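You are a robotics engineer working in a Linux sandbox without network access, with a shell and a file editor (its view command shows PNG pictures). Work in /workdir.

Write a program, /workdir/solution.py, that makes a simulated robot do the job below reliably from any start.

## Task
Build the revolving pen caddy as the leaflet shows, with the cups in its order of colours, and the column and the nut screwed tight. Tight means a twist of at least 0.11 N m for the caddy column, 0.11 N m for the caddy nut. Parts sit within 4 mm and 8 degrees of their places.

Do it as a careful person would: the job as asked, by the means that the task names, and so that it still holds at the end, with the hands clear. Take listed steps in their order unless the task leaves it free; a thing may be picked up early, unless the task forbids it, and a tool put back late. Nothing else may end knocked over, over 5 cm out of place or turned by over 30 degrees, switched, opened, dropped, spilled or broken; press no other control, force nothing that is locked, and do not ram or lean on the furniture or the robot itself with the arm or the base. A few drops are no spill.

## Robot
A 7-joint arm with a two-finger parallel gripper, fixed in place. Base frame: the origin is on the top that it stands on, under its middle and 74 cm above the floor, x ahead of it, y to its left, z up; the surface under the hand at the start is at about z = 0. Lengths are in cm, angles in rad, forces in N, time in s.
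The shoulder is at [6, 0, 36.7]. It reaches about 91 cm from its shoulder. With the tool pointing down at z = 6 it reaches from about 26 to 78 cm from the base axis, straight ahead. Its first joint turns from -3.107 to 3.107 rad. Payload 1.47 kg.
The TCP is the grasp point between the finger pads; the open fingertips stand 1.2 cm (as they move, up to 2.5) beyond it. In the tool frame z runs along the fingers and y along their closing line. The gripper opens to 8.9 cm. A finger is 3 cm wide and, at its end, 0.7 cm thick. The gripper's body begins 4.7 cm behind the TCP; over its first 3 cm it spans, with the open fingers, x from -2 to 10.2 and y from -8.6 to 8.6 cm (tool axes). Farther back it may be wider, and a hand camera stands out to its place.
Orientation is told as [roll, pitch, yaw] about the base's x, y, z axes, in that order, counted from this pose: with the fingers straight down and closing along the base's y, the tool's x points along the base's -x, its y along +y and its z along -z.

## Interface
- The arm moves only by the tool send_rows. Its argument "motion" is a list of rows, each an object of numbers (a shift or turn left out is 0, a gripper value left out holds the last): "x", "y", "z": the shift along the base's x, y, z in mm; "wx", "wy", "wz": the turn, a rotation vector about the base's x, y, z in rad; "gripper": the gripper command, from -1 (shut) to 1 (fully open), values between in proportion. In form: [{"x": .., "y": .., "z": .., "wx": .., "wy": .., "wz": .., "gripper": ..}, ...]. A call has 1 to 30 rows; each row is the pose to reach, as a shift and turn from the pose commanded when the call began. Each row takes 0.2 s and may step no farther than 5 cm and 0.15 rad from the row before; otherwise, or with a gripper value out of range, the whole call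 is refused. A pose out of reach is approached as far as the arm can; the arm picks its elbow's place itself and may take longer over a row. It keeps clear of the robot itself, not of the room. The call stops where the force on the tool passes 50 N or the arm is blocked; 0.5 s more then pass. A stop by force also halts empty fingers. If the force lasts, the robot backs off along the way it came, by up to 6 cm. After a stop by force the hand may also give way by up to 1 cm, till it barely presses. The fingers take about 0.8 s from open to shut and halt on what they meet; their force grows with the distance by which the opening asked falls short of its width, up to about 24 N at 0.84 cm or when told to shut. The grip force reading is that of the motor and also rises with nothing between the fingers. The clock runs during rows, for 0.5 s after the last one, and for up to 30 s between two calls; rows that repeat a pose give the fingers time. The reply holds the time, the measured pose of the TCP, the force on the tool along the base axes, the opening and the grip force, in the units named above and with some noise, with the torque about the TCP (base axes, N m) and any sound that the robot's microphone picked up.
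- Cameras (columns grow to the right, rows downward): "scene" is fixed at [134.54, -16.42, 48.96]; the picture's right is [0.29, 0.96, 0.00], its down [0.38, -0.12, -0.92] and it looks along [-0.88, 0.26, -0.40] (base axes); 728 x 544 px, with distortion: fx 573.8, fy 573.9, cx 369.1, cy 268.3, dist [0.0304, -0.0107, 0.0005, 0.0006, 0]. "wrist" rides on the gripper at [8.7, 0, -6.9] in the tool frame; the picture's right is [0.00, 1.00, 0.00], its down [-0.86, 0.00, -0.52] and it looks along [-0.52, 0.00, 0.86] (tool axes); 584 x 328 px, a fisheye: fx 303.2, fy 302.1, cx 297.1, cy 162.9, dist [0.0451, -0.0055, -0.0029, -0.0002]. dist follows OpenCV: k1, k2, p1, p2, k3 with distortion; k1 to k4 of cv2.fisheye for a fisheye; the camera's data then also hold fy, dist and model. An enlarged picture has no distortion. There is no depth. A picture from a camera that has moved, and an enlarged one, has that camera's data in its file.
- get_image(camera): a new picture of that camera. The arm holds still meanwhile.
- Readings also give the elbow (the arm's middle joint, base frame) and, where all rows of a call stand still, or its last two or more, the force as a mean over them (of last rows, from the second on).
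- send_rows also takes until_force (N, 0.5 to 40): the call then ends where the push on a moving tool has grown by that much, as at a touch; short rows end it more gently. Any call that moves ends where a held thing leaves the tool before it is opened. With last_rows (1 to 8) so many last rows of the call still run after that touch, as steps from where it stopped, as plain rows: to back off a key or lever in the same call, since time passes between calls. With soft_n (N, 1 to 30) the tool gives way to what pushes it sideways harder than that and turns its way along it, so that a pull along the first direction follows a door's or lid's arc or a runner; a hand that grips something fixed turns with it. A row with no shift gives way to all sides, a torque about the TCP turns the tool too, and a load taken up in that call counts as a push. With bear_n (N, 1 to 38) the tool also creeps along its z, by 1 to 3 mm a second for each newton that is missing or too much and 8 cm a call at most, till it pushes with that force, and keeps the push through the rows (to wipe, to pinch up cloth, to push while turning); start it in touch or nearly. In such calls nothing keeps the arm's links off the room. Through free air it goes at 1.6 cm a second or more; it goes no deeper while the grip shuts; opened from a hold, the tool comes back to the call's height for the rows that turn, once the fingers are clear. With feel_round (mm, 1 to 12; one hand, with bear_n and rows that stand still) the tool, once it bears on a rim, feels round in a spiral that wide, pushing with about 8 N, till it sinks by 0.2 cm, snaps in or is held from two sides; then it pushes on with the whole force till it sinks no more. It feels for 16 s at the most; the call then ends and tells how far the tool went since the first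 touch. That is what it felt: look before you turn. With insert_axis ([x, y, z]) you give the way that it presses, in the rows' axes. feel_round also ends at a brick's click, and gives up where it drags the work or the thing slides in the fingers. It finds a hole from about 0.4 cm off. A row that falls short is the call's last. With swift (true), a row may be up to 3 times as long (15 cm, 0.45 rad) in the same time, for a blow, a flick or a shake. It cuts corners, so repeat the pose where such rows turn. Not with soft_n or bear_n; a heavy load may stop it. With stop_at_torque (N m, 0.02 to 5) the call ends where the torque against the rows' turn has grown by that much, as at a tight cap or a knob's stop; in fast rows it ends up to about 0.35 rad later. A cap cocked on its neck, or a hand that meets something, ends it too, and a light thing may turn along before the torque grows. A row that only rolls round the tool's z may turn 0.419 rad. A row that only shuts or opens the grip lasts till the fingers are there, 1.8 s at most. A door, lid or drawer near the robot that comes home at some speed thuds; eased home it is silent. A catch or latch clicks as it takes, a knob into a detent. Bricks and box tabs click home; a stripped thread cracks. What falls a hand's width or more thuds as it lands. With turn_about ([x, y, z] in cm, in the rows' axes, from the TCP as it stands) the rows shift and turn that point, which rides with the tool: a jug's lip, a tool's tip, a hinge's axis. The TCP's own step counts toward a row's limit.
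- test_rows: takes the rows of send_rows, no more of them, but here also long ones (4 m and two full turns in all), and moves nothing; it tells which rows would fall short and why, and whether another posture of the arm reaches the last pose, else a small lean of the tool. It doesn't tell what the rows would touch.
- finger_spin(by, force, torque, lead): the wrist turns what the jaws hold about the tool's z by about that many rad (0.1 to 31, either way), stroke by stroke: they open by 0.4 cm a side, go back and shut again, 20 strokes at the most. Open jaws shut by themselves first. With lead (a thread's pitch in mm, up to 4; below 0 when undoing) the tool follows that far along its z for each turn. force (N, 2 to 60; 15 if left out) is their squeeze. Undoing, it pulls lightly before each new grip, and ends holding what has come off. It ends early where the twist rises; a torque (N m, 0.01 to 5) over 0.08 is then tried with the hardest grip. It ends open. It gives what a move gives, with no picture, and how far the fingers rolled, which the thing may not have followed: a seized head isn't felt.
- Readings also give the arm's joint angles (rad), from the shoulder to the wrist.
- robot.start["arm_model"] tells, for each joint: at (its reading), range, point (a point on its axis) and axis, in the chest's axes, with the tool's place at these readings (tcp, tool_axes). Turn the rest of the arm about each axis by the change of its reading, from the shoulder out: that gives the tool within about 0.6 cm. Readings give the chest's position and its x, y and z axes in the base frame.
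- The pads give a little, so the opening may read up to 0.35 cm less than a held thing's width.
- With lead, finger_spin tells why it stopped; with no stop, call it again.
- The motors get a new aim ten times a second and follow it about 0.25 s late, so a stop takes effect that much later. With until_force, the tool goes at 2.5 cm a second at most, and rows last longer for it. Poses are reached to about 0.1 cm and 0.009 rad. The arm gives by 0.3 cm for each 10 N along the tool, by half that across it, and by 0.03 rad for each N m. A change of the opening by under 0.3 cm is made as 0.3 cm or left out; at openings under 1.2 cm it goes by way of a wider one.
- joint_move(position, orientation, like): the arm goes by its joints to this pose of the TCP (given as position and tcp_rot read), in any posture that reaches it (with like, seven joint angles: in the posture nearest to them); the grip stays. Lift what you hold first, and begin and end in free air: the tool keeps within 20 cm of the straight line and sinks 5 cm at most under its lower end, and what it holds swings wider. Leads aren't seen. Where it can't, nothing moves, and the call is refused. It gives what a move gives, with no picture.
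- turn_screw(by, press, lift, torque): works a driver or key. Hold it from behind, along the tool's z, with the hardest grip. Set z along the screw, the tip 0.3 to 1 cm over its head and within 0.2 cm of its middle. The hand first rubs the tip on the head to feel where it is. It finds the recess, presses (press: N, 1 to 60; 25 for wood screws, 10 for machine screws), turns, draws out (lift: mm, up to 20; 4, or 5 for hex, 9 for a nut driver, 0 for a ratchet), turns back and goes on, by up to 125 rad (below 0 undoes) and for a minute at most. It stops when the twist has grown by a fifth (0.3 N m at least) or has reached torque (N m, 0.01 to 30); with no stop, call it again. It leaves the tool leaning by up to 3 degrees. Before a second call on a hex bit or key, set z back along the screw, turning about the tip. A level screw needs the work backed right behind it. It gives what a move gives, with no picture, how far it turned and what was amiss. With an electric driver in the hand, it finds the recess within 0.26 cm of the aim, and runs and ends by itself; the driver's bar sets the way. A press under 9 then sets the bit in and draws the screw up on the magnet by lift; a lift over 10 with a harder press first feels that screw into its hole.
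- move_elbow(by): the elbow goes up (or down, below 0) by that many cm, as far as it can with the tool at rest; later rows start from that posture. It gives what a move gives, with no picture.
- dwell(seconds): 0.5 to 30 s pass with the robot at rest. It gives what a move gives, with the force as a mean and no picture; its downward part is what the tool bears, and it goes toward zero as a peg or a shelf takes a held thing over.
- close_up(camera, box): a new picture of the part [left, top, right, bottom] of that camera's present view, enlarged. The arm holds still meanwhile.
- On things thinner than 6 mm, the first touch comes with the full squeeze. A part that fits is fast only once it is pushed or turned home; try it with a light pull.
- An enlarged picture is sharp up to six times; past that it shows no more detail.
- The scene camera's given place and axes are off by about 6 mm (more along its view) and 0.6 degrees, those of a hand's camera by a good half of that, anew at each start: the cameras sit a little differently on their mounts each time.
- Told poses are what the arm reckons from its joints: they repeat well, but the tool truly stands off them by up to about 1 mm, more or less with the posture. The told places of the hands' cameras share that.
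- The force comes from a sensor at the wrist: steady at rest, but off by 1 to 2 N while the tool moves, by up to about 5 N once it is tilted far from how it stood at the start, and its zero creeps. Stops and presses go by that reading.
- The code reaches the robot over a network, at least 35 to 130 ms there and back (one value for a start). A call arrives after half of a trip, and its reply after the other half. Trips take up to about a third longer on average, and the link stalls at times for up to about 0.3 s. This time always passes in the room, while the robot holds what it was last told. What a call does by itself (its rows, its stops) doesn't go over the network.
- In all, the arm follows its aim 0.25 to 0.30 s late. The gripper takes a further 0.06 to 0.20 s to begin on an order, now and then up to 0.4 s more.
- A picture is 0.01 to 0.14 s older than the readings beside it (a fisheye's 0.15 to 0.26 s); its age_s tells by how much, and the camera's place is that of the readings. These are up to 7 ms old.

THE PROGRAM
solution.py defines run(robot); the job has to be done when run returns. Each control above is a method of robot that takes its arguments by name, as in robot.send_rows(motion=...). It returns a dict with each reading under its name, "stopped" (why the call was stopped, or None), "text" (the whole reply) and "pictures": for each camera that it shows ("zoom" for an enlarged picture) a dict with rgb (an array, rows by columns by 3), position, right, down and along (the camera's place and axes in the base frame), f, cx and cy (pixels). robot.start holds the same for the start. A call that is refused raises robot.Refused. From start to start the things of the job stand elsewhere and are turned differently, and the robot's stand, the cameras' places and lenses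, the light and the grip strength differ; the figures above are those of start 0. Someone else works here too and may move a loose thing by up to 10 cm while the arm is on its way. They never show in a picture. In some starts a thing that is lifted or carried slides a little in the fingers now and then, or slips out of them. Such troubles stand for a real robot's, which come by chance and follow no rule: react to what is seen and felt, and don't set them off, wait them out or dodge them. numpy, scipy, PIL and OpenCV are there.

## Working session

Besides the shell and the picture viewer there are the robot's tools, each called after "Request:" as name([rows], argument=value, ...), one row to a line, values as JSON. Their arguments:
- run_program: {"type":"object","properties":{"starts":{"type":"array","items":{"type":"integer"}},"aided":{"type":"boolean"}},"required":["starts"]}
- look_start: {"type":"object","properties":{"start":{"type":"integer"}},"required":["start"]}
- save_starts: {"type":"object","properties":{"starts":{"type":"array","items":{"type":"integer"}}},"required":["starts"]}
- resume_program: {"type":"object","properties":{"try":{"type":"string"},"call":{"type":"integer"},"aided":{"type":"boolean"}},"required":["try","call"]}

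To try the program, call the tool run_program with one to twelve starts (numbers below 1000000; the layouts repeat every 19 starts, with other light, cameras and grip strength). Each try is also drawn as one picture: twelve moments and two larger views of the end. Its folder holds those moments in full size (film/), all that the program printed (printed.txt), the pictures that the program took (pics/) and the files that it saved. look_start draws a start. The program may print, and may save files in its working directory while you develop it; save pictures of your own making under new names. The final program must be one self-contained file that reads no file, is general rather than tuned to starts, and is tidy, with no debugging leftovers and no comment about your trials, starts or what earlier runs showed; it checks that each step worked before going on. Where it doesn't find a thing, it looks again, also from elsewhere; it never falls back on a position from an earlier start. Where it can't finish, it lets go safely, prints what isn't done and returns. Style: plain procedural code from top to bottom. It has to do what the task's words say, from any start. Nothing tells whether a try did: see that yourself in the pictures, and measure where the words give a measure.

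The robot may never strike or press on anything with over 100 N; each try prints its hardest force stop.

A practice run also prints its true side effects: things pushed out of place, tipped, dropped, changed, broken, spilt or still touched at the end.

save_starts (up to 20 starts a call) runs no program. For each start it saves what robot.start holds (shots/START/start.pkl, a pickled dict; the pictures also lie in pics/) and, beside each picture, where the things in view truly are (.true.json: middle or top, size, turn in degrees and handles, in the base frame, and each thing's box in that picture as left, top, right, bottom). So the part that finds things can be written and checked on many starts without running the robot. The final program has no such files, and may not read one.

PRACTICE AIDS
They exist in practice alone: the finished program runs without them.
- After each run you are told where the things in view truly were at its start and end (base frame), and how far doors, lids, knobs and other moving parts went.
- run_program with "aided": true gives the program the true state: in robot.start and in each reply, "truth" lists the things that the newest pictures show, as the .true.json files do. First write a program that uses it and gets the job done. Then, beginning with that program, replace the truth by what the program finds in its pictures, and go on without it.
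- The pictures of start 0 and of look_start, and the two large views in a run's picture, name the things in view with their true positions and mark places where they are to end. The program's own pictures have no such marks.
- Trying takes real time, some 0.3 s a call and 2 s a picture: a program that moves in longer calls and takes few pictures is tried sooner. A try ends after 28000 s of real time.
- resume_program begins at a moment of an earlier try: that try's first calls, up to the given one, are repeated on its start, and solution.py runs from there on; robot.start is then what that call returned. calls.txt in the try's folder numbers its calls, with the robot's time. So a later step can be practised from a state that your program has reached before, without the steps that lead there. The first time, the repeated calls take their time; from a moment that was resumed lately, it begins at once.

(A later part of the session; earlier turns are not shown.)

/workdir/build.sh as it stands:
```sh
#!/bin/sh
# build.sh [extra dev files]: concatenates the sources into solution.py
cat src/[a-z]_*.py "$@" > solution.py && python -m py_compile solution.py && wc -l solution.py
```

Request:
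run_program(starts=[149,152,154,158,159,160,161,162,163,164,165])

```text
start 149: the program ran to its end; ended at 1167 s after 563 calls; force stops 0; side effects: none; picture: runs/030_start149/film.png
truly, at the start (base frame, cm): bearing ring middle [52.0, -15.3, 1.5], turned 12.0 degrees; large deck middle [35.0, -21.5, 2.5], turned -92.0 degrees; brass collar middle [52.2, -22.0, 1.4], turned 135.0 degrees; small deck middle [46.5, -3.5, 2.1], turned 90.0 degrees; red pen cup middle [42.1, 39.3, 4.9], turned 59.0 degrees; yellow pen cup middle [48.9, 19.7, 4.9], turned -77.0 degrees; green pen cup middle [47.5, 28.9, 4.9], turned -59.0 degrees; blue pen cup middle [24.5, 39.0, 4.9], turned 90.0 degrees; orange pen cup middle [42.3, 12.2, 4.9], turned -169.0 degrees; clip pot middle [35.6, 31.8, 2.4], turned 106.0 degrees; clip pot middle [33.1, 22.5, 2.4], turned 73.0 degrees; clip pot middle [50.9, 12.7, 2.4], turned 39.0 degrees; clip pot middle [54.8, 5.3, 1.9], turned 171.0 degrees; caddy column middle [41.5, 30.0, 6.8], turned 90.0 degrees; caddy nut middle [42.5, 18.8, 2.4], turned 146.0 degrees; caddy foot middle [31.5, 10.0, 5.0], turned 90.0 degrees
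truly, at the end (base frame, cm): large deck middle [31.5, 10.0, 5.3], turned -37.0 degrees; brass collar middle [31.5, 10.0, 7.4], turned 178.0 degrees; small deck middle [31.5, 10.0, 16.7], turned 163.0 degrees; red pen cup middle [27.6, 4.8, 8.3], turned 154.0 degrees; yellow pen cup middle [35.4, 4.6, 8.3], turned -65.0 degrees; green pen cup middle [37.9, 11.9, 8.3], turned -76.0 degrees; blue pen cup middle [31.6, 16.5, 8.3], turned 43.0 degrees; orange pen cup middle [25.3, 12.2, 8.3], turned 175.0 degrees; clip pot middle [32.6, 13.7, 17.6], turned 148.0 degrees; clip pot middle [35.0, 8.9, 17.6], turned 147.0 degrees; clip pot middle [30.5, 6.6, 17.6], turned -31.0 degrees; clip pot middle [28.0, 11.2, 17.6], turned 157.0 degrees; caddy column middle [31.5, 10.0, 13.5], turned 79.0 degrees; caddy nut middle [31.5, 10.0, 19.8], turned 20.0 degrees
The caddy is built.
done 16 calls 564 cpu 116

start 152: the program ran to its end; ended at 1005 s after 470 calls; force stops 0; side effects: none; picture: runs/030_start152/film.png
truly, at the start (base frame, cm): bearing ring middle [49.8, 1.1, 1.5], turned 2.0 degrees; large deck middle [26.5, 14.5, 2.5], turned 0.0 degrees; brass collar middle [25.8, 0.1, 1.4], turned -91.0 degrees; small deck middle [36.5, -1.5, 2.1], turned 0.0 degrees; red pen cup middle [70.6, 17.0, 4.9], turned -125.0 degrees; yellow pen cup middle [52.9, -5.8, 4.9], turned -32.0 degrees; green pen cup middle [82.7, -3.7, 4.9], turned 72.0 degrees; blue pen cup middle [79.0, 20.5, 4.9], turned 0.0 degrees; orange pen cup middle [79.8, 4.4, 4.9], turned -138.0 degrees; clip pot middle [62.5, 14.3, 2.4], turned 128.0 degrees; clip pot middle [40.5, 10.0, 2.4], turned -87.0 degrees; clip pot middle [64.2, -9.6, 1.9], turned 150.0 degrees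; clip pot middle [65.3, 2.5, 2.4], turned 139.0 degrees; caddy column middle [70.0, 3.5, 6.8], turned 0.0 degrees; caddy nut middle [57.7, 3.5, 2.4], turned -131.0 degrees; caddy foot middle [50.0, 13.5, 5.0], turned 0.0 degrees
truly, at the end (base frame, cm): large deck middle [50.0, 13.5, 5.3], turned 37.0 degrees; brass collar middle [50.0, 13.4, 7.4], turned -177.0 degrees; small deck middle [49.9, 13.5, 16.7], turned 61.0 degrees; red pen cup middle [43.6, 15.4, 8.3], turned 174.0 degrees; yellow pen cup middle [46.1, 8.1, 8.3], turned 31.0 degrees; green pen cup middle [53.9, 8.1, 8.3], turned 175.0 degrees; blue pen cup middle [56.2, 15.6, 8.3], turned -126.0 degrees; orange pen cup middle [49.9, 20.1, 8.3], turned 143.0 degrees; clip pot middle [53.1, 11.7, 17.6], turned 135.0 degrees; clip pot middle [48.2, 10.3, 17.6], turned 158.0 degrees; clip pot middle [46.7, 15.2, 17.6], turned -153.0 degrees; clip pot middle [51.8, 16.7, 17.6], turned -166.0 degrees; caddy column middle [49.9, 13.5, 13.5], turned 21.0 degrees; caddy nut middle [49.9, 13.5, 19.8], turned -37.0 degrees
The caddy is built.
done 16 calls 471 cpu 58

start 154: the program ran to its end; ended at 1055 s after 509 calls; force stops 0; side effects: none; picture: runs/030_start154/film.png
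truly, at the start (base frame, cm): bearing ring middle [38.7, -14.5, 1.5], turned 98.0 degrees; large deck middle [25.5, -13.5, 2.5], turned 90.0 degrees; brass collar middle [48.8, -23.9, 1.0], turned -86.0 degrees; small deck middle [41.5, -3.5, 2.1], turned 90.0 degrees; red pen cup middle [43.9, 39.3, 4.9], turned -63.0 degrees; yellow pen cup middle [17.3, 31.4, 4.9], turned 16.0 degrees; green pen cup middle [27.8, 39.3, 4.9], turned 169.0 degrees; blue pen cup middle [19.5, 39.0, 4.9], turned 90.0 degrees; orange pen cup middle [26.8, 30.9, 4.9], turned -173.0 degrees; clip pot middle [38.7, 23.7, 2.4], turned -121.0 degrees; clip pot middle [49.4, 21.7, 1.9], turned -95.0 degrees; clip pot middle [29.9, 22.2, 2.4], turned 108.0 degrees; clip pot middle [42.8, 32.6, 2.4], turned 150.0 degrees; caddy column middle [36.5, 30.0, 6.8], turned 90.0 degrees; caddy nut middle [21.9, 23.9, 2.4], turned 124.0 degrees; caddy foot middle [26.5, 10.0, 5.0], turned 90.0 degrees
truly, at the end (base frame, cm): large deck middle [26.5, 10.0, 5.3], turned -169.0 degrees; brass collar middle [26.5, 10.0, 7.4], turned 88.0 degrees; small deck middle [26.5, 10.0, 16.7], turned 162.0 degrees; red pen cup middle [23.7, 4.0, 8.3], turned 154.0 degrees; yellow pen cup middle [31.3, 5.5, 8.3], turned -76.0 degrees; green pen cup middle [32.2, 13.2, 8.3], turned 170.0 degrees; blue pen cup middle [25.3, 16.4, 8.3], turned 62.0 degrees; orange pen cup middle [20.0, 10.8, 8.3], turned 144.0 degrees; clip pot middle [30.0, 8.8, 17.6], turned 151.0 degrees; clip pot middle [23.0, 11.1, 17.6], turned 68.0 degrees; clip pot middle [25.4, 6.5, 17.6], turned 120.0 degrees; clip pot middle [27.6, 13.6, 17.6], turned -170.0 degrees; caddy column middle [26.5, 10.0, 13.5], turned 65.0 degrees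; caddy nut middle [26.5, 10.0, 19.8], turned 52.0 degrees
Trying again: the fingers missed the blue cup
The caddy is built.
done 16 calls 510 cpu 120

start 158: the program ran to its end; ended at 1053 s after 533 calls; force stops 0; side effects: none; picture: runs/030_start158/film.png
truly, at the start (base frame, cm): bearing ring middle [74.5, 20.7, 1.5], turned 22.0 degrees; large deck middle [73.5, 5.5, 2.5], turned -180.0 degrees; brass collar middle [80.1, 27.9, 1.4], turned -70.0 degrees; small deck middle [63.9, 25.1, 2.1], turned 86.0 degrees; red pen cup middle [37.4, 22.8, 4.9], turned 16.0 degrees; yellow pen cup middle [30.0, -0.5, 4.9], turned -180.0 degrees; green pen cup middle [26.6, 27.2, 4.9], turned -83.0 degrees; blue pen cup middle [21.0, -0.5, 4.9], turned -180.0 degrees; orange pen cup middle [19.0, 5.7, 4.9], turned 177.0 degrees; clip pot middle [60.3, 0.5, 2.4], turned -164.0 degrees; clip pot middle [19.8, 21.9, 2.4], turned 101.0 degrees; clip pot middle [53.1, 17.9, 2.4], turned -139.0 degrees; clip pot middle [37.5, 12.9, 2.4], turned 120.0 degrees; caddy column middle [30.0, 16.5, 6.8], turned -180.0 degrees; caddy nut middle [38.7, 2.1, 2.4], turned -56.0 degrees; caddy foot middle [50.0, 6.5, 5.0], turned -180.0 degrees
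truly, at the end (base frame, cm): large deck middle [50.0, 6.5, 5.3], turned 170.0 degrees; brass collar middle [50.0, 6.5, 7.4], turned 160.0 degrees; small deck middle [50.1, 6.5, 16.7], turned 49.0 degrees; red pen cup middle [44.1, 9.6, 8.3], turned -73.0 degrees; yellow pen cup middle [45.3, 1.9, 8.3], turned -95.0 degrees; blue pen cup middle [56.6, 7.4, 8.3], turned 120.0 degrees; orange pen cup middle [51.2, 13.1, 8.3], turned -127.0 degrees; clip pot middle [52.5, 9.4, 17.6], turned 125.0 degrees; clip pot middle [52.9, 4.1, 17.6], turned 34.0 degrees; clip pot middle [47.2, 8.9, 17.6], turned -56.0 degrees; clip pot middle [47.7, 3.7, 17.6], turned 139.0 degrees; caddy column middle [50.0, 6.5, 13.5], turned 158.0 degrees; caddy nut middle [50.0, 6.5, 19.8], turned -121.0 degrees
Trying again: the fingers missed the pot
The caddy is built.
done 16 calls 534 cpu 69

start 159: the program ran to its end; ended at 1180 s after 563 calls; force stops 0; side effects: none; picture: runs/030_start159/film.png
truly, at the start (base frame, cm): bearing ring middle [43.9, 7.2, 1.5], turned 179.0 degrees; large deck middle [25.5, -13.5, 2.5], turned 90.0 degrees; brass collar middle [30.4, 0.5, 1.4], turned 117.0 degrees; small deck middle [41.5, -3.5, 2.1], turned 90.0 degrees; red pen cup middle [40.3, 18.0, 4.9], turned 30.0 degrees; yellow pen cup middle [24.1, 31.7, 4.9], turned 104.0 degrees; green pen cup middle [40.7, 41.5, 4.9], turned -10.0 degrees; blue pen cup middle [19.5, 39.0, 4.9], turned 90.0 degrees; orange pen cup middle [21.9, 20.7, 4.9], turned 159.0 degrees; clip pot middle [44.5, -27.3, 1.6], turned -2.0 degrees; clip pot middle [39.9, 35.4, 2.4], turned 76.0 degrees; clip pot middle [31.7, 22.0, 2.4], turned -44.0 degrees; clip pot middle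 [40.8, 24.7, 2.4], turned -94.0 degrees; caddy column middle [36.5, 30.0, 6.8], turned 90.0 degrees; caddy nut middle [35.2, 35.1, 2.4], turned 111.0 degrees; caddy kit board middle [31.5, 10.0, 1.5], turned 90.0 degrees
truly, at the end (base frame, cm): large deck middle [26.5, 10.0, 5.3], turned 120.0 degrees; brass collar middle [26.5, 10.0, 7.4], turned 137.0 degrees; small deck middle [26.5, 10.0, 16.7], turned 168.0 degrees; red pen cup middle [19.9, 10.7, 8.3], turned 12.0 degrees; yellow pen cup middle [23.8, 4.0, 8.3], turned -11.0 degrees; green pen cup middle [31.4, 5.6, 8.3], turned -10.0 degrees; blue pen cup middle [32.2, 13.3, 8.3], turned 43.0 degrees; orange pen cup middle [25.1, 16.5, 8.3], turned 152.0 degrees; clip pot middle [22.9, 10.8, 17.6], turned 168.0 degrees; clip pot middle [30.2, 9.3, 17.6], turned -24.0 degrees; clip pot middle [25.7, 6.5, 17.6], turned -31.0 degrees; clip pot middle [27.3, 13.7, 17.6], turned -45.0 degrees; caddy column middle [26.5, 10.0, 13.5], turned 86.0 degrees; caddy nut middle [26.5, 10.0, 19.8], turned 6.0 degrees
Trying again: the red cup does not sit in its place
The caddy is built.
done 16 calls 564 cpu 114

start 160: the program ran to its end; ended at 1002 s after 493 calls; force stops 0; side effects: none; picture: runs/030_start160/film.png
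truly, at the start (base frame, cm): bearing ring middle [52.1, -16.2, 1.5], turned -80.0 degrees; large deck middle [30.5, -13.5, 2.5], turned 90.0 degrees; brass collar middle [54.2, -22.3, 1.0], turned 110.0 degrees; small deck middle [46.5, -3.5, 2.1], turned 90.0 degrees; red pen cup middle [51.2, 39.3, 4.9], turned -144.0 degrees; yellow pen cup middle [26.0, 27.4, 4.9], turned -1.0 degrees; green pen cup middle [34.9, 39.0, 4.9], turned -163.0 degrees; blue pen cup middle [24.5, 39.0, 4.9], turned 90.0 degrees; orange pen cup middle [51.2, 31.6, 4.9], turned 95.0 degrees; clip pot middle [51.7, 25.8, 2.4], turned -83.0 degrees; clip pot middle [45.2, 15.0, 2.4], turned -34.0 degrees; clip pot middle [54.4, 20.1, 1.9], turned -154.0 degrees; clip pot middle [34.1, 20.3, 2.4], turned -120.0 degrees; caddy column middle [41.5, 30.0, 6.8], turned 90.0 degrees; caddy nut middle [40.3, 5.3, 2.4], turned -168.0 degrees; caddy kit board middle [36.5, 10.0, 1.5], turned 90.0 degrees
truly, at the end (base frame, cm): large deck middle [31.5, 10.0, 5.3], turned 109.0 degrees; brass collar middle [31.5, 10.0, 7.4], turned 148.0 degrees; small deck middle [31.4, 9.9, 16.7], turned 165.0 degrees; red pen cup middle [25.2, 11.9, 8.3], turned 62.0 degrees; yellow pen cup middle [27.6, 4.6, 8.3], turned -105.0 degrees; green pen cup middle [35.4, 4.8, 8.3], turned 147.0 degrees; blue pen cup middle [37.7, 12.2, 8.3], turned 98.0 degrees; orange pen cup middle [31.4, 16.6, 8.3], turned 90.0 degrees; clip pot middle [32.4, 13.6, 17.6], turned -6.0 degrees; clip pot middle [30.5, 6.4, 17.6], turned -131.0 degrees; clip pot middle [27.9, 11.0, 17.6], turned -163.0 degrees; clip pot middle [35.1, 9.0, 17.6], turned 171.0 degrees; caddy column middle [31.5, 10.0, 13.5], turned 75.0 degrees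; caddy nut middle [31.5, 10.0, 19.8], turned 113.0 degrees
Trying again: the green cup is not in the fingers
The caddy is built.
done 16 calls 494 cpu 68

start 161: the program ran to its end; ended at 1215 s after 601 calls; force stops 0; side effects: none; picture: runs/030_start161/film.png
truly, at the start (base frame, cm): bearing ring middle [55.5, -49.8, 1.5], turned 135.0 degrees; large deck middle [41.7, -62.2, 2.5], turned 135.0 degrees; brass collar middle [66.3, -53.6, 1.0], turned -155.0 degrees; small deck middle [46.0, -43.8, 2.1], turned 135.0 degrees; red pen cup middle [24.0, -19.2, 4.9], turned 136.0 degrees; yellow pen cup middle [34.9, -37.7, 4.9], turned 116.0 degrees; green pen cup middle [8.3, -16.9, 4.9], turned -107.0 degrees; blue pen cup middle [0.4, -29.3, 4.9], turned 135.0 degrees; orange pen cup middle [17.3, -34.5, 4.9], turned 40.0 degrees; clip pot middle [43.7, -28.3, 1.6], turned 140.0 degrees; clip pot middle [10.9, -26.9, 2.4], turned 54.0 degrees; clip pot middle [32.8, -51.3, 2.4], turned -145.0 degrees; clip pot middle [24.3, -8.8, 1.6], turned 139.0 degrees; caddy column middle [18.7, -23.7, 6.8], turned 135.0 degrees; caddy nut middle [-3.1, -22.6, 1.5], turned 138.0 degrees; leaflet middle [-14.0, -50.0, 13.3], turned 151.0 degrees
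truly, at the end (base frame, cm): large deck middle [25.9, -44.9, 5.3], turned -114.0 degrees; brass collar middle [25.9, -44.9, 7.4], turned 76.0 degrees; small deck middle [25.9, -44.9, 16.7], turned 154.0 degrees; red pen cup middle [21.4, -49.8, 8.3], turned 48.0 degrees; yellow pen cup middle [29.1, -50.7, 8.3], turned 88.0 degrees; green pen cup middle [32.4, -43.5, 8.3], turned -74.0 degrees; blue pen cup middle [26.5, -38.3, 8.3], turned 168.0 degrees; orange pen cup middle [19.8, -42.2, 8.3], turned 37.0 degrees; clip pot middle [27.5, -41.6, 17.6], turned 9.0 degrees; clip pot middle [29.2, -46.5, 17.6], turned 16.0 degrees; clip pot middle [24.3, -48.2, 17.6], turned -68.0 degrees; clip pot middle [22.6, -43.2, 17.6], turned -6.0 degrees; caddy column middle [25.8, -44.9, 13.5], turned 129.0 degrees; caddy nut middle [25.8, -44.9, 19.8], turned 153.0 degrees
Trying again: the fingers missed the ring
The caddy is built.
done 16 calls 602 cpu 99

start 162: the program ran to its end; ended at 1141 s after 557 calls; force stops 0; side effects: none; picture: runs/030_start162/film.png
truly, at the start (base frame, cm): bearing ring middle [52.8, 23.2, 1.5], turned -144.0 degrees; large deck middle [73.5, 5.5, 2.5], turned -180.0 degrees; brass collar middle [84.8, 22.1, 1.1], turned 77.0 degrees; small deck middle [63.5, 21.5, 2.1], turned -180.0 degrees; red pen cup middle [21.0, 8.0, 4.9], turned -180.0 degrees; yellow pen cup middle [28.1, 0.4, 4.9], turned -65.0 degrees; green pen cup middle [36.0, 18.3, 4.9], turned -37.0 degrees; blue pen cup middle [21.0, -0.5, 4.9], turned 180.0 degrees; orange pen cup middle [23.3, 27.2, 4.9], turned 159.0 degrees; clip pot middle [39.0, 10.5, 2.4], turned -157.0 degrees; clip pot middle [43.2, 19.5, 2.4], turned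 -93.0 degrees; clip pot middle [31.5, 31.0, 1.6], turned -4.0 degrees; clip pot middle [35.2, 1.6, 2.4], turned -173.0 degrees; caddy column middle [30.0, 16.5, 6.8], turned -180.0 degrees; caddy nut middle [12.5, 23.1, 1.5], turned 172.0 degrees; caddy kit board middle [50.0, 11.5, 1.5], turned 180.0 degrees
truly, at the end (base frame, cm): large deck middle [50.0, 6.5, 5.3], turned 171.0 degrees; brass collar middle [50.0, 6.5, 7.4], turned -49.0 degrees; small deck middle [50.0, 6.5, 16.7], turned 137.0 degrees; red pen cup middle [44.1, 9.6, 8.3], turned -94.0 degrees; yellow pen cup middle [45.3, 1.9, 8.3], turned 152.0 degrees; green pen cup middle [53.0, 0.5, 8.3], turned -112.0 degrees; blue pen cup middle [56.6, 7.4, 8.3], turned 127.0 degrees; orange pen cup middle [51.1, 13.1, 8.3], turned 121.0 degrees; clip pot middle [47.3, 9.0, 17.6], turned -89.0 degrees; clip pot middle [47.5, 3.8, 17.6], turned -79.0 degrees; clip pot middle [52.6, 9.3, 17.6], turned -66.0 degrees; clip pot middle [52.8, 4.0, 17.6], turned -162.0 degrees; caddy column middle [50.0, 6.5, 13.5], turned 155.0 degrees; caddy nut middle [50.0, 6.5, 19.8], turned 130.0 degrees
Trying again: the fingers missed the collar
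The caddy is built.
done 16 calls 558 cpu 127

start 163: the program ran to its end; ended at 1260 s after 618 calls; force stops 0; side effects: none; picture: runs/030_start163/film.png
truly, at the start (base frame, cm): bearing ring middle [55.8, 15.9, 1.5], turned -145.0 degrees; large deck middle [34.6, 8.5, 2.5], turned 135.0 degrees; brass collar middle [47.7, 14.7, 1.4], turned -125.0 degrees; small deck middle [38.9, 26.9, 2.1], turned 135.0 degrees; red pen cup middle [4.1, 40.4, 4.9], turned -64.0 degrees; yellow pen cup middle [-0.9, 32.9, 4.9], turned -148.0 degrees; green pen cup middle [26.0, 48.1, 4.9], turned -87.0 degrees; blue pen cup middle [-6.7, 41.4, 4.9], turned 135.0 degrees; orange pen cup middle [3.4, 57.3, 4.9], turned 27.0 degrees; clip pot middle [43.7, 19.0, 2.4], turned 37.0 degrees; clip pot middle [16.0, 60.5, 2.0], turned -50.0 degrees; clip pot middle [11.2, 36.0, 2.4], turned -100.0 degrees; clip pot middle [5.3, 64.7, 1.6], turned 47.0 degrees; caddy column middle [11.6, 47.0, 6.8], turned 135.0 degrees; caddy nut middle [16.5, 43.6, 2.4], turned -31.0 degrees; caddy foot middle [18.7, 25.8, 5.0], turned 135.0 degrees
truly, at the end (base frame, cm): large deck middle [22.2, 28.1, 5.3], turned 151.0 degrees; brass collar middle [22.2, 28.1, 7.4], turned -90.0 degrees; small deck middle [22.2, 28.2, 16.7], turned -164.0 degrees; red pen cup middle [17.6, 33.0, 8.3], turned -149.0 degrees; yellow pen cup middle [16.3, 25.3, 8.3], turned -111.0 degrees; green pen cup middle [23.1, 21.7, 8.3], turned 179.0 degrees; blue pen cup middle [28.7, 27.0, 8.3], turned 72.0 degrees; orange pen cup middle [25.4, 34.0, 8.3], turned -5.0 degrees; clip pot middle [25.8, 29.2, 17.6], turned 179.0 degrees; clip pot middle [23.2, 24.6, 17.6], turned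 16.0 degrees; clip pot middle [21.2, 31.8, 17.6], turned -171.0 degrees; clip pot middle [18.6, 27.2, 17.6], turned 37.0 degrees; caddy column middle [22.2, 28.1, 13.5], turned -11.0 degrees; caddy nut middle [22.2, 28.1, 19.8], turned 41.0 degrees
Trying again: the move was stopped: the held thing left the tool; the commanded pose is now the measured one
The caddy is built.
done 16 calls 619 cpu 124

start 164: the program ran to its end; ended at 978 s after 486 calls; force stops 0; side effects: none; picture: runs/030_start164/film.png
truly, at the start (base frame, cm): bearing ring middle [47.6, -15.9, 1.5], turned 14.0 degrees; large deck middle [30.5, -13.5, 2.5], turned 90.0 degrees; brass collar middle [43.4, 8.2, 1.4], turned -120.0 degrees; small deck middle [46.5, -3.5, 2.1], turned 90.0 degrees; red pen cup middle [32.4, 20.6, 4.9], turned 8.0 degrees; yellow pen cup middle [42.8, 23.8, 4.9], turned 63.0 degrees; green pen cup middle [44.9, 43.4, 4.9], turned -68.0 degrees; blue pen cup middle [24.5, 39.0, 4.9], turned 90.0 degrees; orange pen cup middle [33.1, 28.2, 4.9], turned 170.0 degrees; clip pot middle [48.9, 14.1, 2.4], turned 169.0 degrees; clip pot middle [41.3, 34.5, 2.4], turned -99.0 degrees; clip pot middle [51.8, 19.1, 2.4], turned 179.0 degrees; clip pot middle [35.1, 40.3, 2.4], turned -39.0 degrees; caddy column middle [41.5, 30.0, 6.8], turned 90.0 degrees; caddy nut middle [52.0, 39.3, 2.4], turned -34.0 degrees; caddy kit board middle [36.5, 10.0, 1.5], turned 90.0 degrees
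truly, at the end (base frame, cm): large deck middle [31.5, 10.0, 5.3], turned 110.0 degrees; brass collar middle [31.5, 10.0, 7.4], turned -112.0 degrees; small deck middle [31.5, 10.0, 16.7], turned 152.0 degrees; red pen cup middle [25.2, 11.9, 8.3], turned -34.0 degrees; yellow pen cup middle [27.9, 4.6, 8.3], turned -33.0 degrees; green pen cup middle [35.6, 4.8, 8.3], turned -60.0 degrees; blue pen cup middle [37.7, 12.3, 8.3], turned 88.0 degrees; orange pen cup middle [31.3, 16.7, 8.3], turned 155.0 degrees; clip pot middle [33.3, 13.2, 17.6], turned 121.0 degrees; clip pot middle [34.7, 8.2, 17.6], turned -50.0 degrees; clip pot middle [28.2, 11.8, 17.6], turned -89.0 degrees; clip pot middle [29.8, 6.7, 17.6], turned -159.0 degrees; caddy column middle [31.5, 10.0, 13.5], turned 71.0 degrees; caddy nut middle [31.5, 10.0, 19.8], turned -82.0 degrees
Trying again: the fingers missed the collar
The caddy is built.
done 16 calls 487 cpu 64

start 165: the program ran to its end; ended at 1262 s after 628 calls; force stops 0; side effects: none; picture: runs/030_start165/film.png
truly, at the start (base frame, cm): bearing ring middle [44.0, -14.5, 1.5], turned 90.0 degrees; large deck middle [25.5, -13.5, 2.5], turned 90.0 degrees; brass collar middle [43.7, -22.1, 1.4], turned 130.0 degrees; small deck middle [41.5, -3.5, 2.1], turned 90.0 degrees; red pen cup middle [27.3, 50.6, 2.4], turned 177.0 degrees; yellow pen cup middle [22.1, 30.1, 4.9], turned 111.0 degrees; green pen cup middle [35.8, 41.9, 4.9], turned -177.0 degrees; blue pen cup middle [19.5, 39.0, 4.9], turned 90.0 degrees; orange pen cup middle [43.2, 28.1, 4.9], turned 48.0 degrees; clip pot middle [26.2, 19.0, 2.4], turned 91.0 degrees; clip pot middle [49.8, 12.9, 1.9], turned 107.0 degrees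; clip pot middle [36.2, 21.6, 2.4], turned -24.0 degrees; clip pot middle [51.0, 42.7, 1.6], turned -95.0 degrees; caddy column middle [36.5, 30.0, 6.8], turned 90.0 degrees; caddy nut middle [39.1, 14.9, 2.4], turned 96.0 degrees; caddy kit board middle [31.5, 10.0, 1.5], turned 90.0 degrees
truly, at the end (base frame, cm): large deck middle [26.6, 10.0, 5.3], turned 119.0 degrees; brass collar middle [26.6, 10.0, 7.4], turned -172.0 degrees; small deck middle [26.6, 10.0, 16.7], turned 166.0 degrees; red pen cup middle [20.1, 10.9, 8.3], turned -178.0 degrees; yellow pen cup middle [23.7, 4.0, 8.3], turned -4.0 degrees; green pen cup middle [31.4, 5.5, 8.3], turned -163.0 degrees; blue pen cup middle [32.4, 13.2, 8.3], turned 34.0 degrees; orange pen cup middle [25.4, 16.5, 8.3], turned 78.0 degrees; clip pot middle [30.1, 9.1, 17.6], turned -4.0 degrees; clip pot middle [22.9, 10.8, 17.6], turned -77.0 degrees; clip pot middle [27.5, 13.7, 17.6], turned 8.0 degrees; clip pot middle [25.6, 6.4, 17.6], turned -13.0 degrees; caddy column middle [26.5, 10.0, 13.5], turned 76.0 degrees; caddy nut middle [26.5, 10.0, 19.8], turned 143.0 degrees
Trying again: the move was stopped: stopped in row 5: the held thing left the tool; the commanded pose is now the measured one
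Trying again: there is no way to set the pot down
The caddy is built.
done 16 calls 629 cpu 124
```

```bash
cd /workdir; grep -E "green cup" runs/030_start158/events.txt | cut -c1-140; for s in 159 165; do echo == $s; grep -B6 -A6 -E "TROUBLE" runs/030_start$s/events.txt | grep -v "no way to grip" | cut -c1-170 | head -42; done
```

```text
 285 measure green cup p[26.65 27.13  0.9 ] t0 moved [ 0.04 -0.01  0.02]
 291 grip green cup step 6 w 4.76 tilt 0.16 held [-0.01  0.    8.02] [-0.  0. -1.]
 300 lower green cup -0.03 True
 305 is_seated green cup True 0.87 128 [-0.05 -0.03  0.02]
 532 is_seated green cup True 0.77 169 [ 0.08  0.01 -0.04]
== 159
 268 grip red cup step 8 w 4.81 tilt 14.21 held [ 2.21 -0.    7.93] [-0.25  0.   -0.97]
 274 measure_held [ 2.16 -0.09  7.92] [-0.24  0.01 -0.97] 0.85
 274 refit_caddy True [26.57 10.14  0.9 ] [0.53] 0.86 45
 277 lower red cup 0.02 True
 282 refit_caddy True [26.55 10.08  0.9 ] [0.55] 0.82 139
 282 is_seated red cup False 0.82 139 [ 6.61 -0.51  3.72]
 282 TROUBLE the red cup does not sit in its place
 295 refit_caddy True [26.48 10.23  0.9 ] [0.53] 0.65 332
 295 survey 8 missing []
 298 refit_caddy True [26.6  10.16  0.9 ] [0.52] 0.78 167
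 305 refit_caddy True [26.57 10.14  0.9 ] [0.52] 0.70 90
 305 is_seated red cup True 0.85 252 [ 0.07 -0.01  0.  ]
 309 measure orange cup p[28.9  40.26  0.9 ] t0 moved [-0.06  0.04 -0.03]
== 165
  89 measure nut p[38.81 16.7   2.33] t90 moved [-0.01  0.03 -0.05]
  93 is_between_fingers True 0.88 74 [0.07 0.17 0.02]
  95 grip nut step None w 2.87 tilt 35.32 held [-1.91 -0.    3.21] [ 0.82 -0.   -0.57]
  97 REFUSED joint_move it found no way there; nothing moved
 100 STOP send_rows stopped in row 5: the held thing left the tool; the commanded pose is now the measured one
 100 follow [-0.07 -0.11  0.11  0.15  0.06 -0.19  0.84]
 100 TROUBLE the move was stopped: stopped in row 5: the held thing left the tool; the commanded pose is now the measured one
 113 refit_caddy True [26.5   9.97  0.9 ] [] 0.65 403
 113 survey 15 missing []
 116 refit_caddy True [26.56  9.9   0.9 ] [] 0.71 205
 120 measure ring p[ 44.06 -14.58   0.9 ] t0 moved [-0.03 -0.03  0.  ]
 124 is_between_fingers True 0.87 105 [ 0.   -0.02  0.02]
 126 grip ring step 1 w 4.20 tilt 7.79 held [0.98 0.   2.52] [-0.14 -0.   -0.99]
--
 551 is_seated pot True 0.89 72 [0.05 0.03 0.03]
 555 measure pot p[49.31 12.76  0.42] t19 moved [-0.04 -0.04 -0.03]
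 559 is_between_fingers True 0.67 91 [ 0.06  0.06 -0.03]
 561 grip pot step 15 w 3.18 tilt 5.46 held [-1.56 -0.    3.85] [ 0.25 -0.   -0.97]
 566 measure_held [-1.41 -0.05  4.09] [ 0.04 -0.   -1.  ] 0.78
 566 refit_caddy True [26.64  9.9   0.9 ] [0.5  1.34] 0.79 64
 567 TROUBLE there is no way to set the pot down
 572 measure_held [-1.36 -0.08  4.06] [ 0.02 -0.   -1.  ] 0.74
 575 lower pot 0.02 True
 591 refit_caddy True [26.59  9.96  0.9 ] [0.51 1.34] 0.69 142
 591 survey 1 missing []
 595 refit_caddy True [26.62  9.92  0.9 ] [0.51 1.32] 0.63 83
 599 measure pot p[25.22 31.64  0.9 ] t0 moved [-0.1  -0.03  0.01]
```

View /workdir/runs/030_start158/film.png

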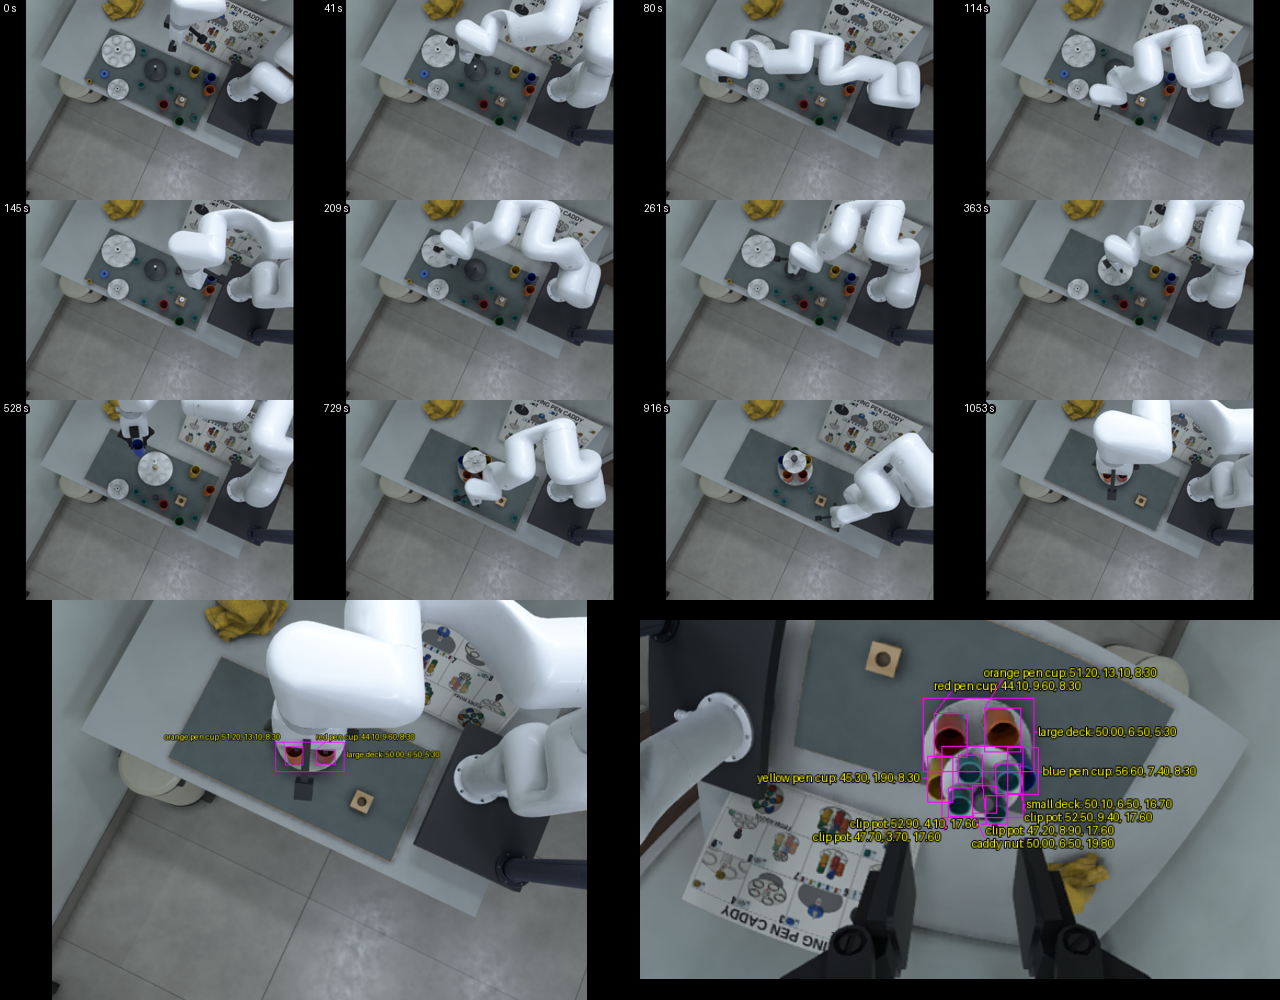

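```bash
cd /workdir && ./build.sh && cp solution.py dev/solution_031.py && cp -r src dev/src_031; (python -m pyflakes solution.py 2>&1 | head); grep -n -E "open\(|pickle|truth|print\(|imwrite|TODO|debug" solution.py; awk 'length>120' solution.py | wc -l; python - <<'EOF'
import re,ast
s=open('/workdir/solution.py').read()
for n in ast.parse(s).body:
    if isinstance(n,ast.FunctionDef) and len(re.findall(r'\b'+n.name+r'\b',s))<2: print('unused',n.name)
print([k for k in set(re.findall(r'S\["([a-z ]+)"\]',s)) if s.count('"'+k+'"')+s.count(k+'=')<2])
EOF
```

```text
1985 solution.py
python3.13: No module named pyflakes
1963:            print("Trying again:", trouble)
1979:        print("The caddy is built.")
1982:        print("Gave up:", trouble)
1984:        print("Not done:", ", ".join(left) or "the last look at the caddy")
0
unused run
[]
```

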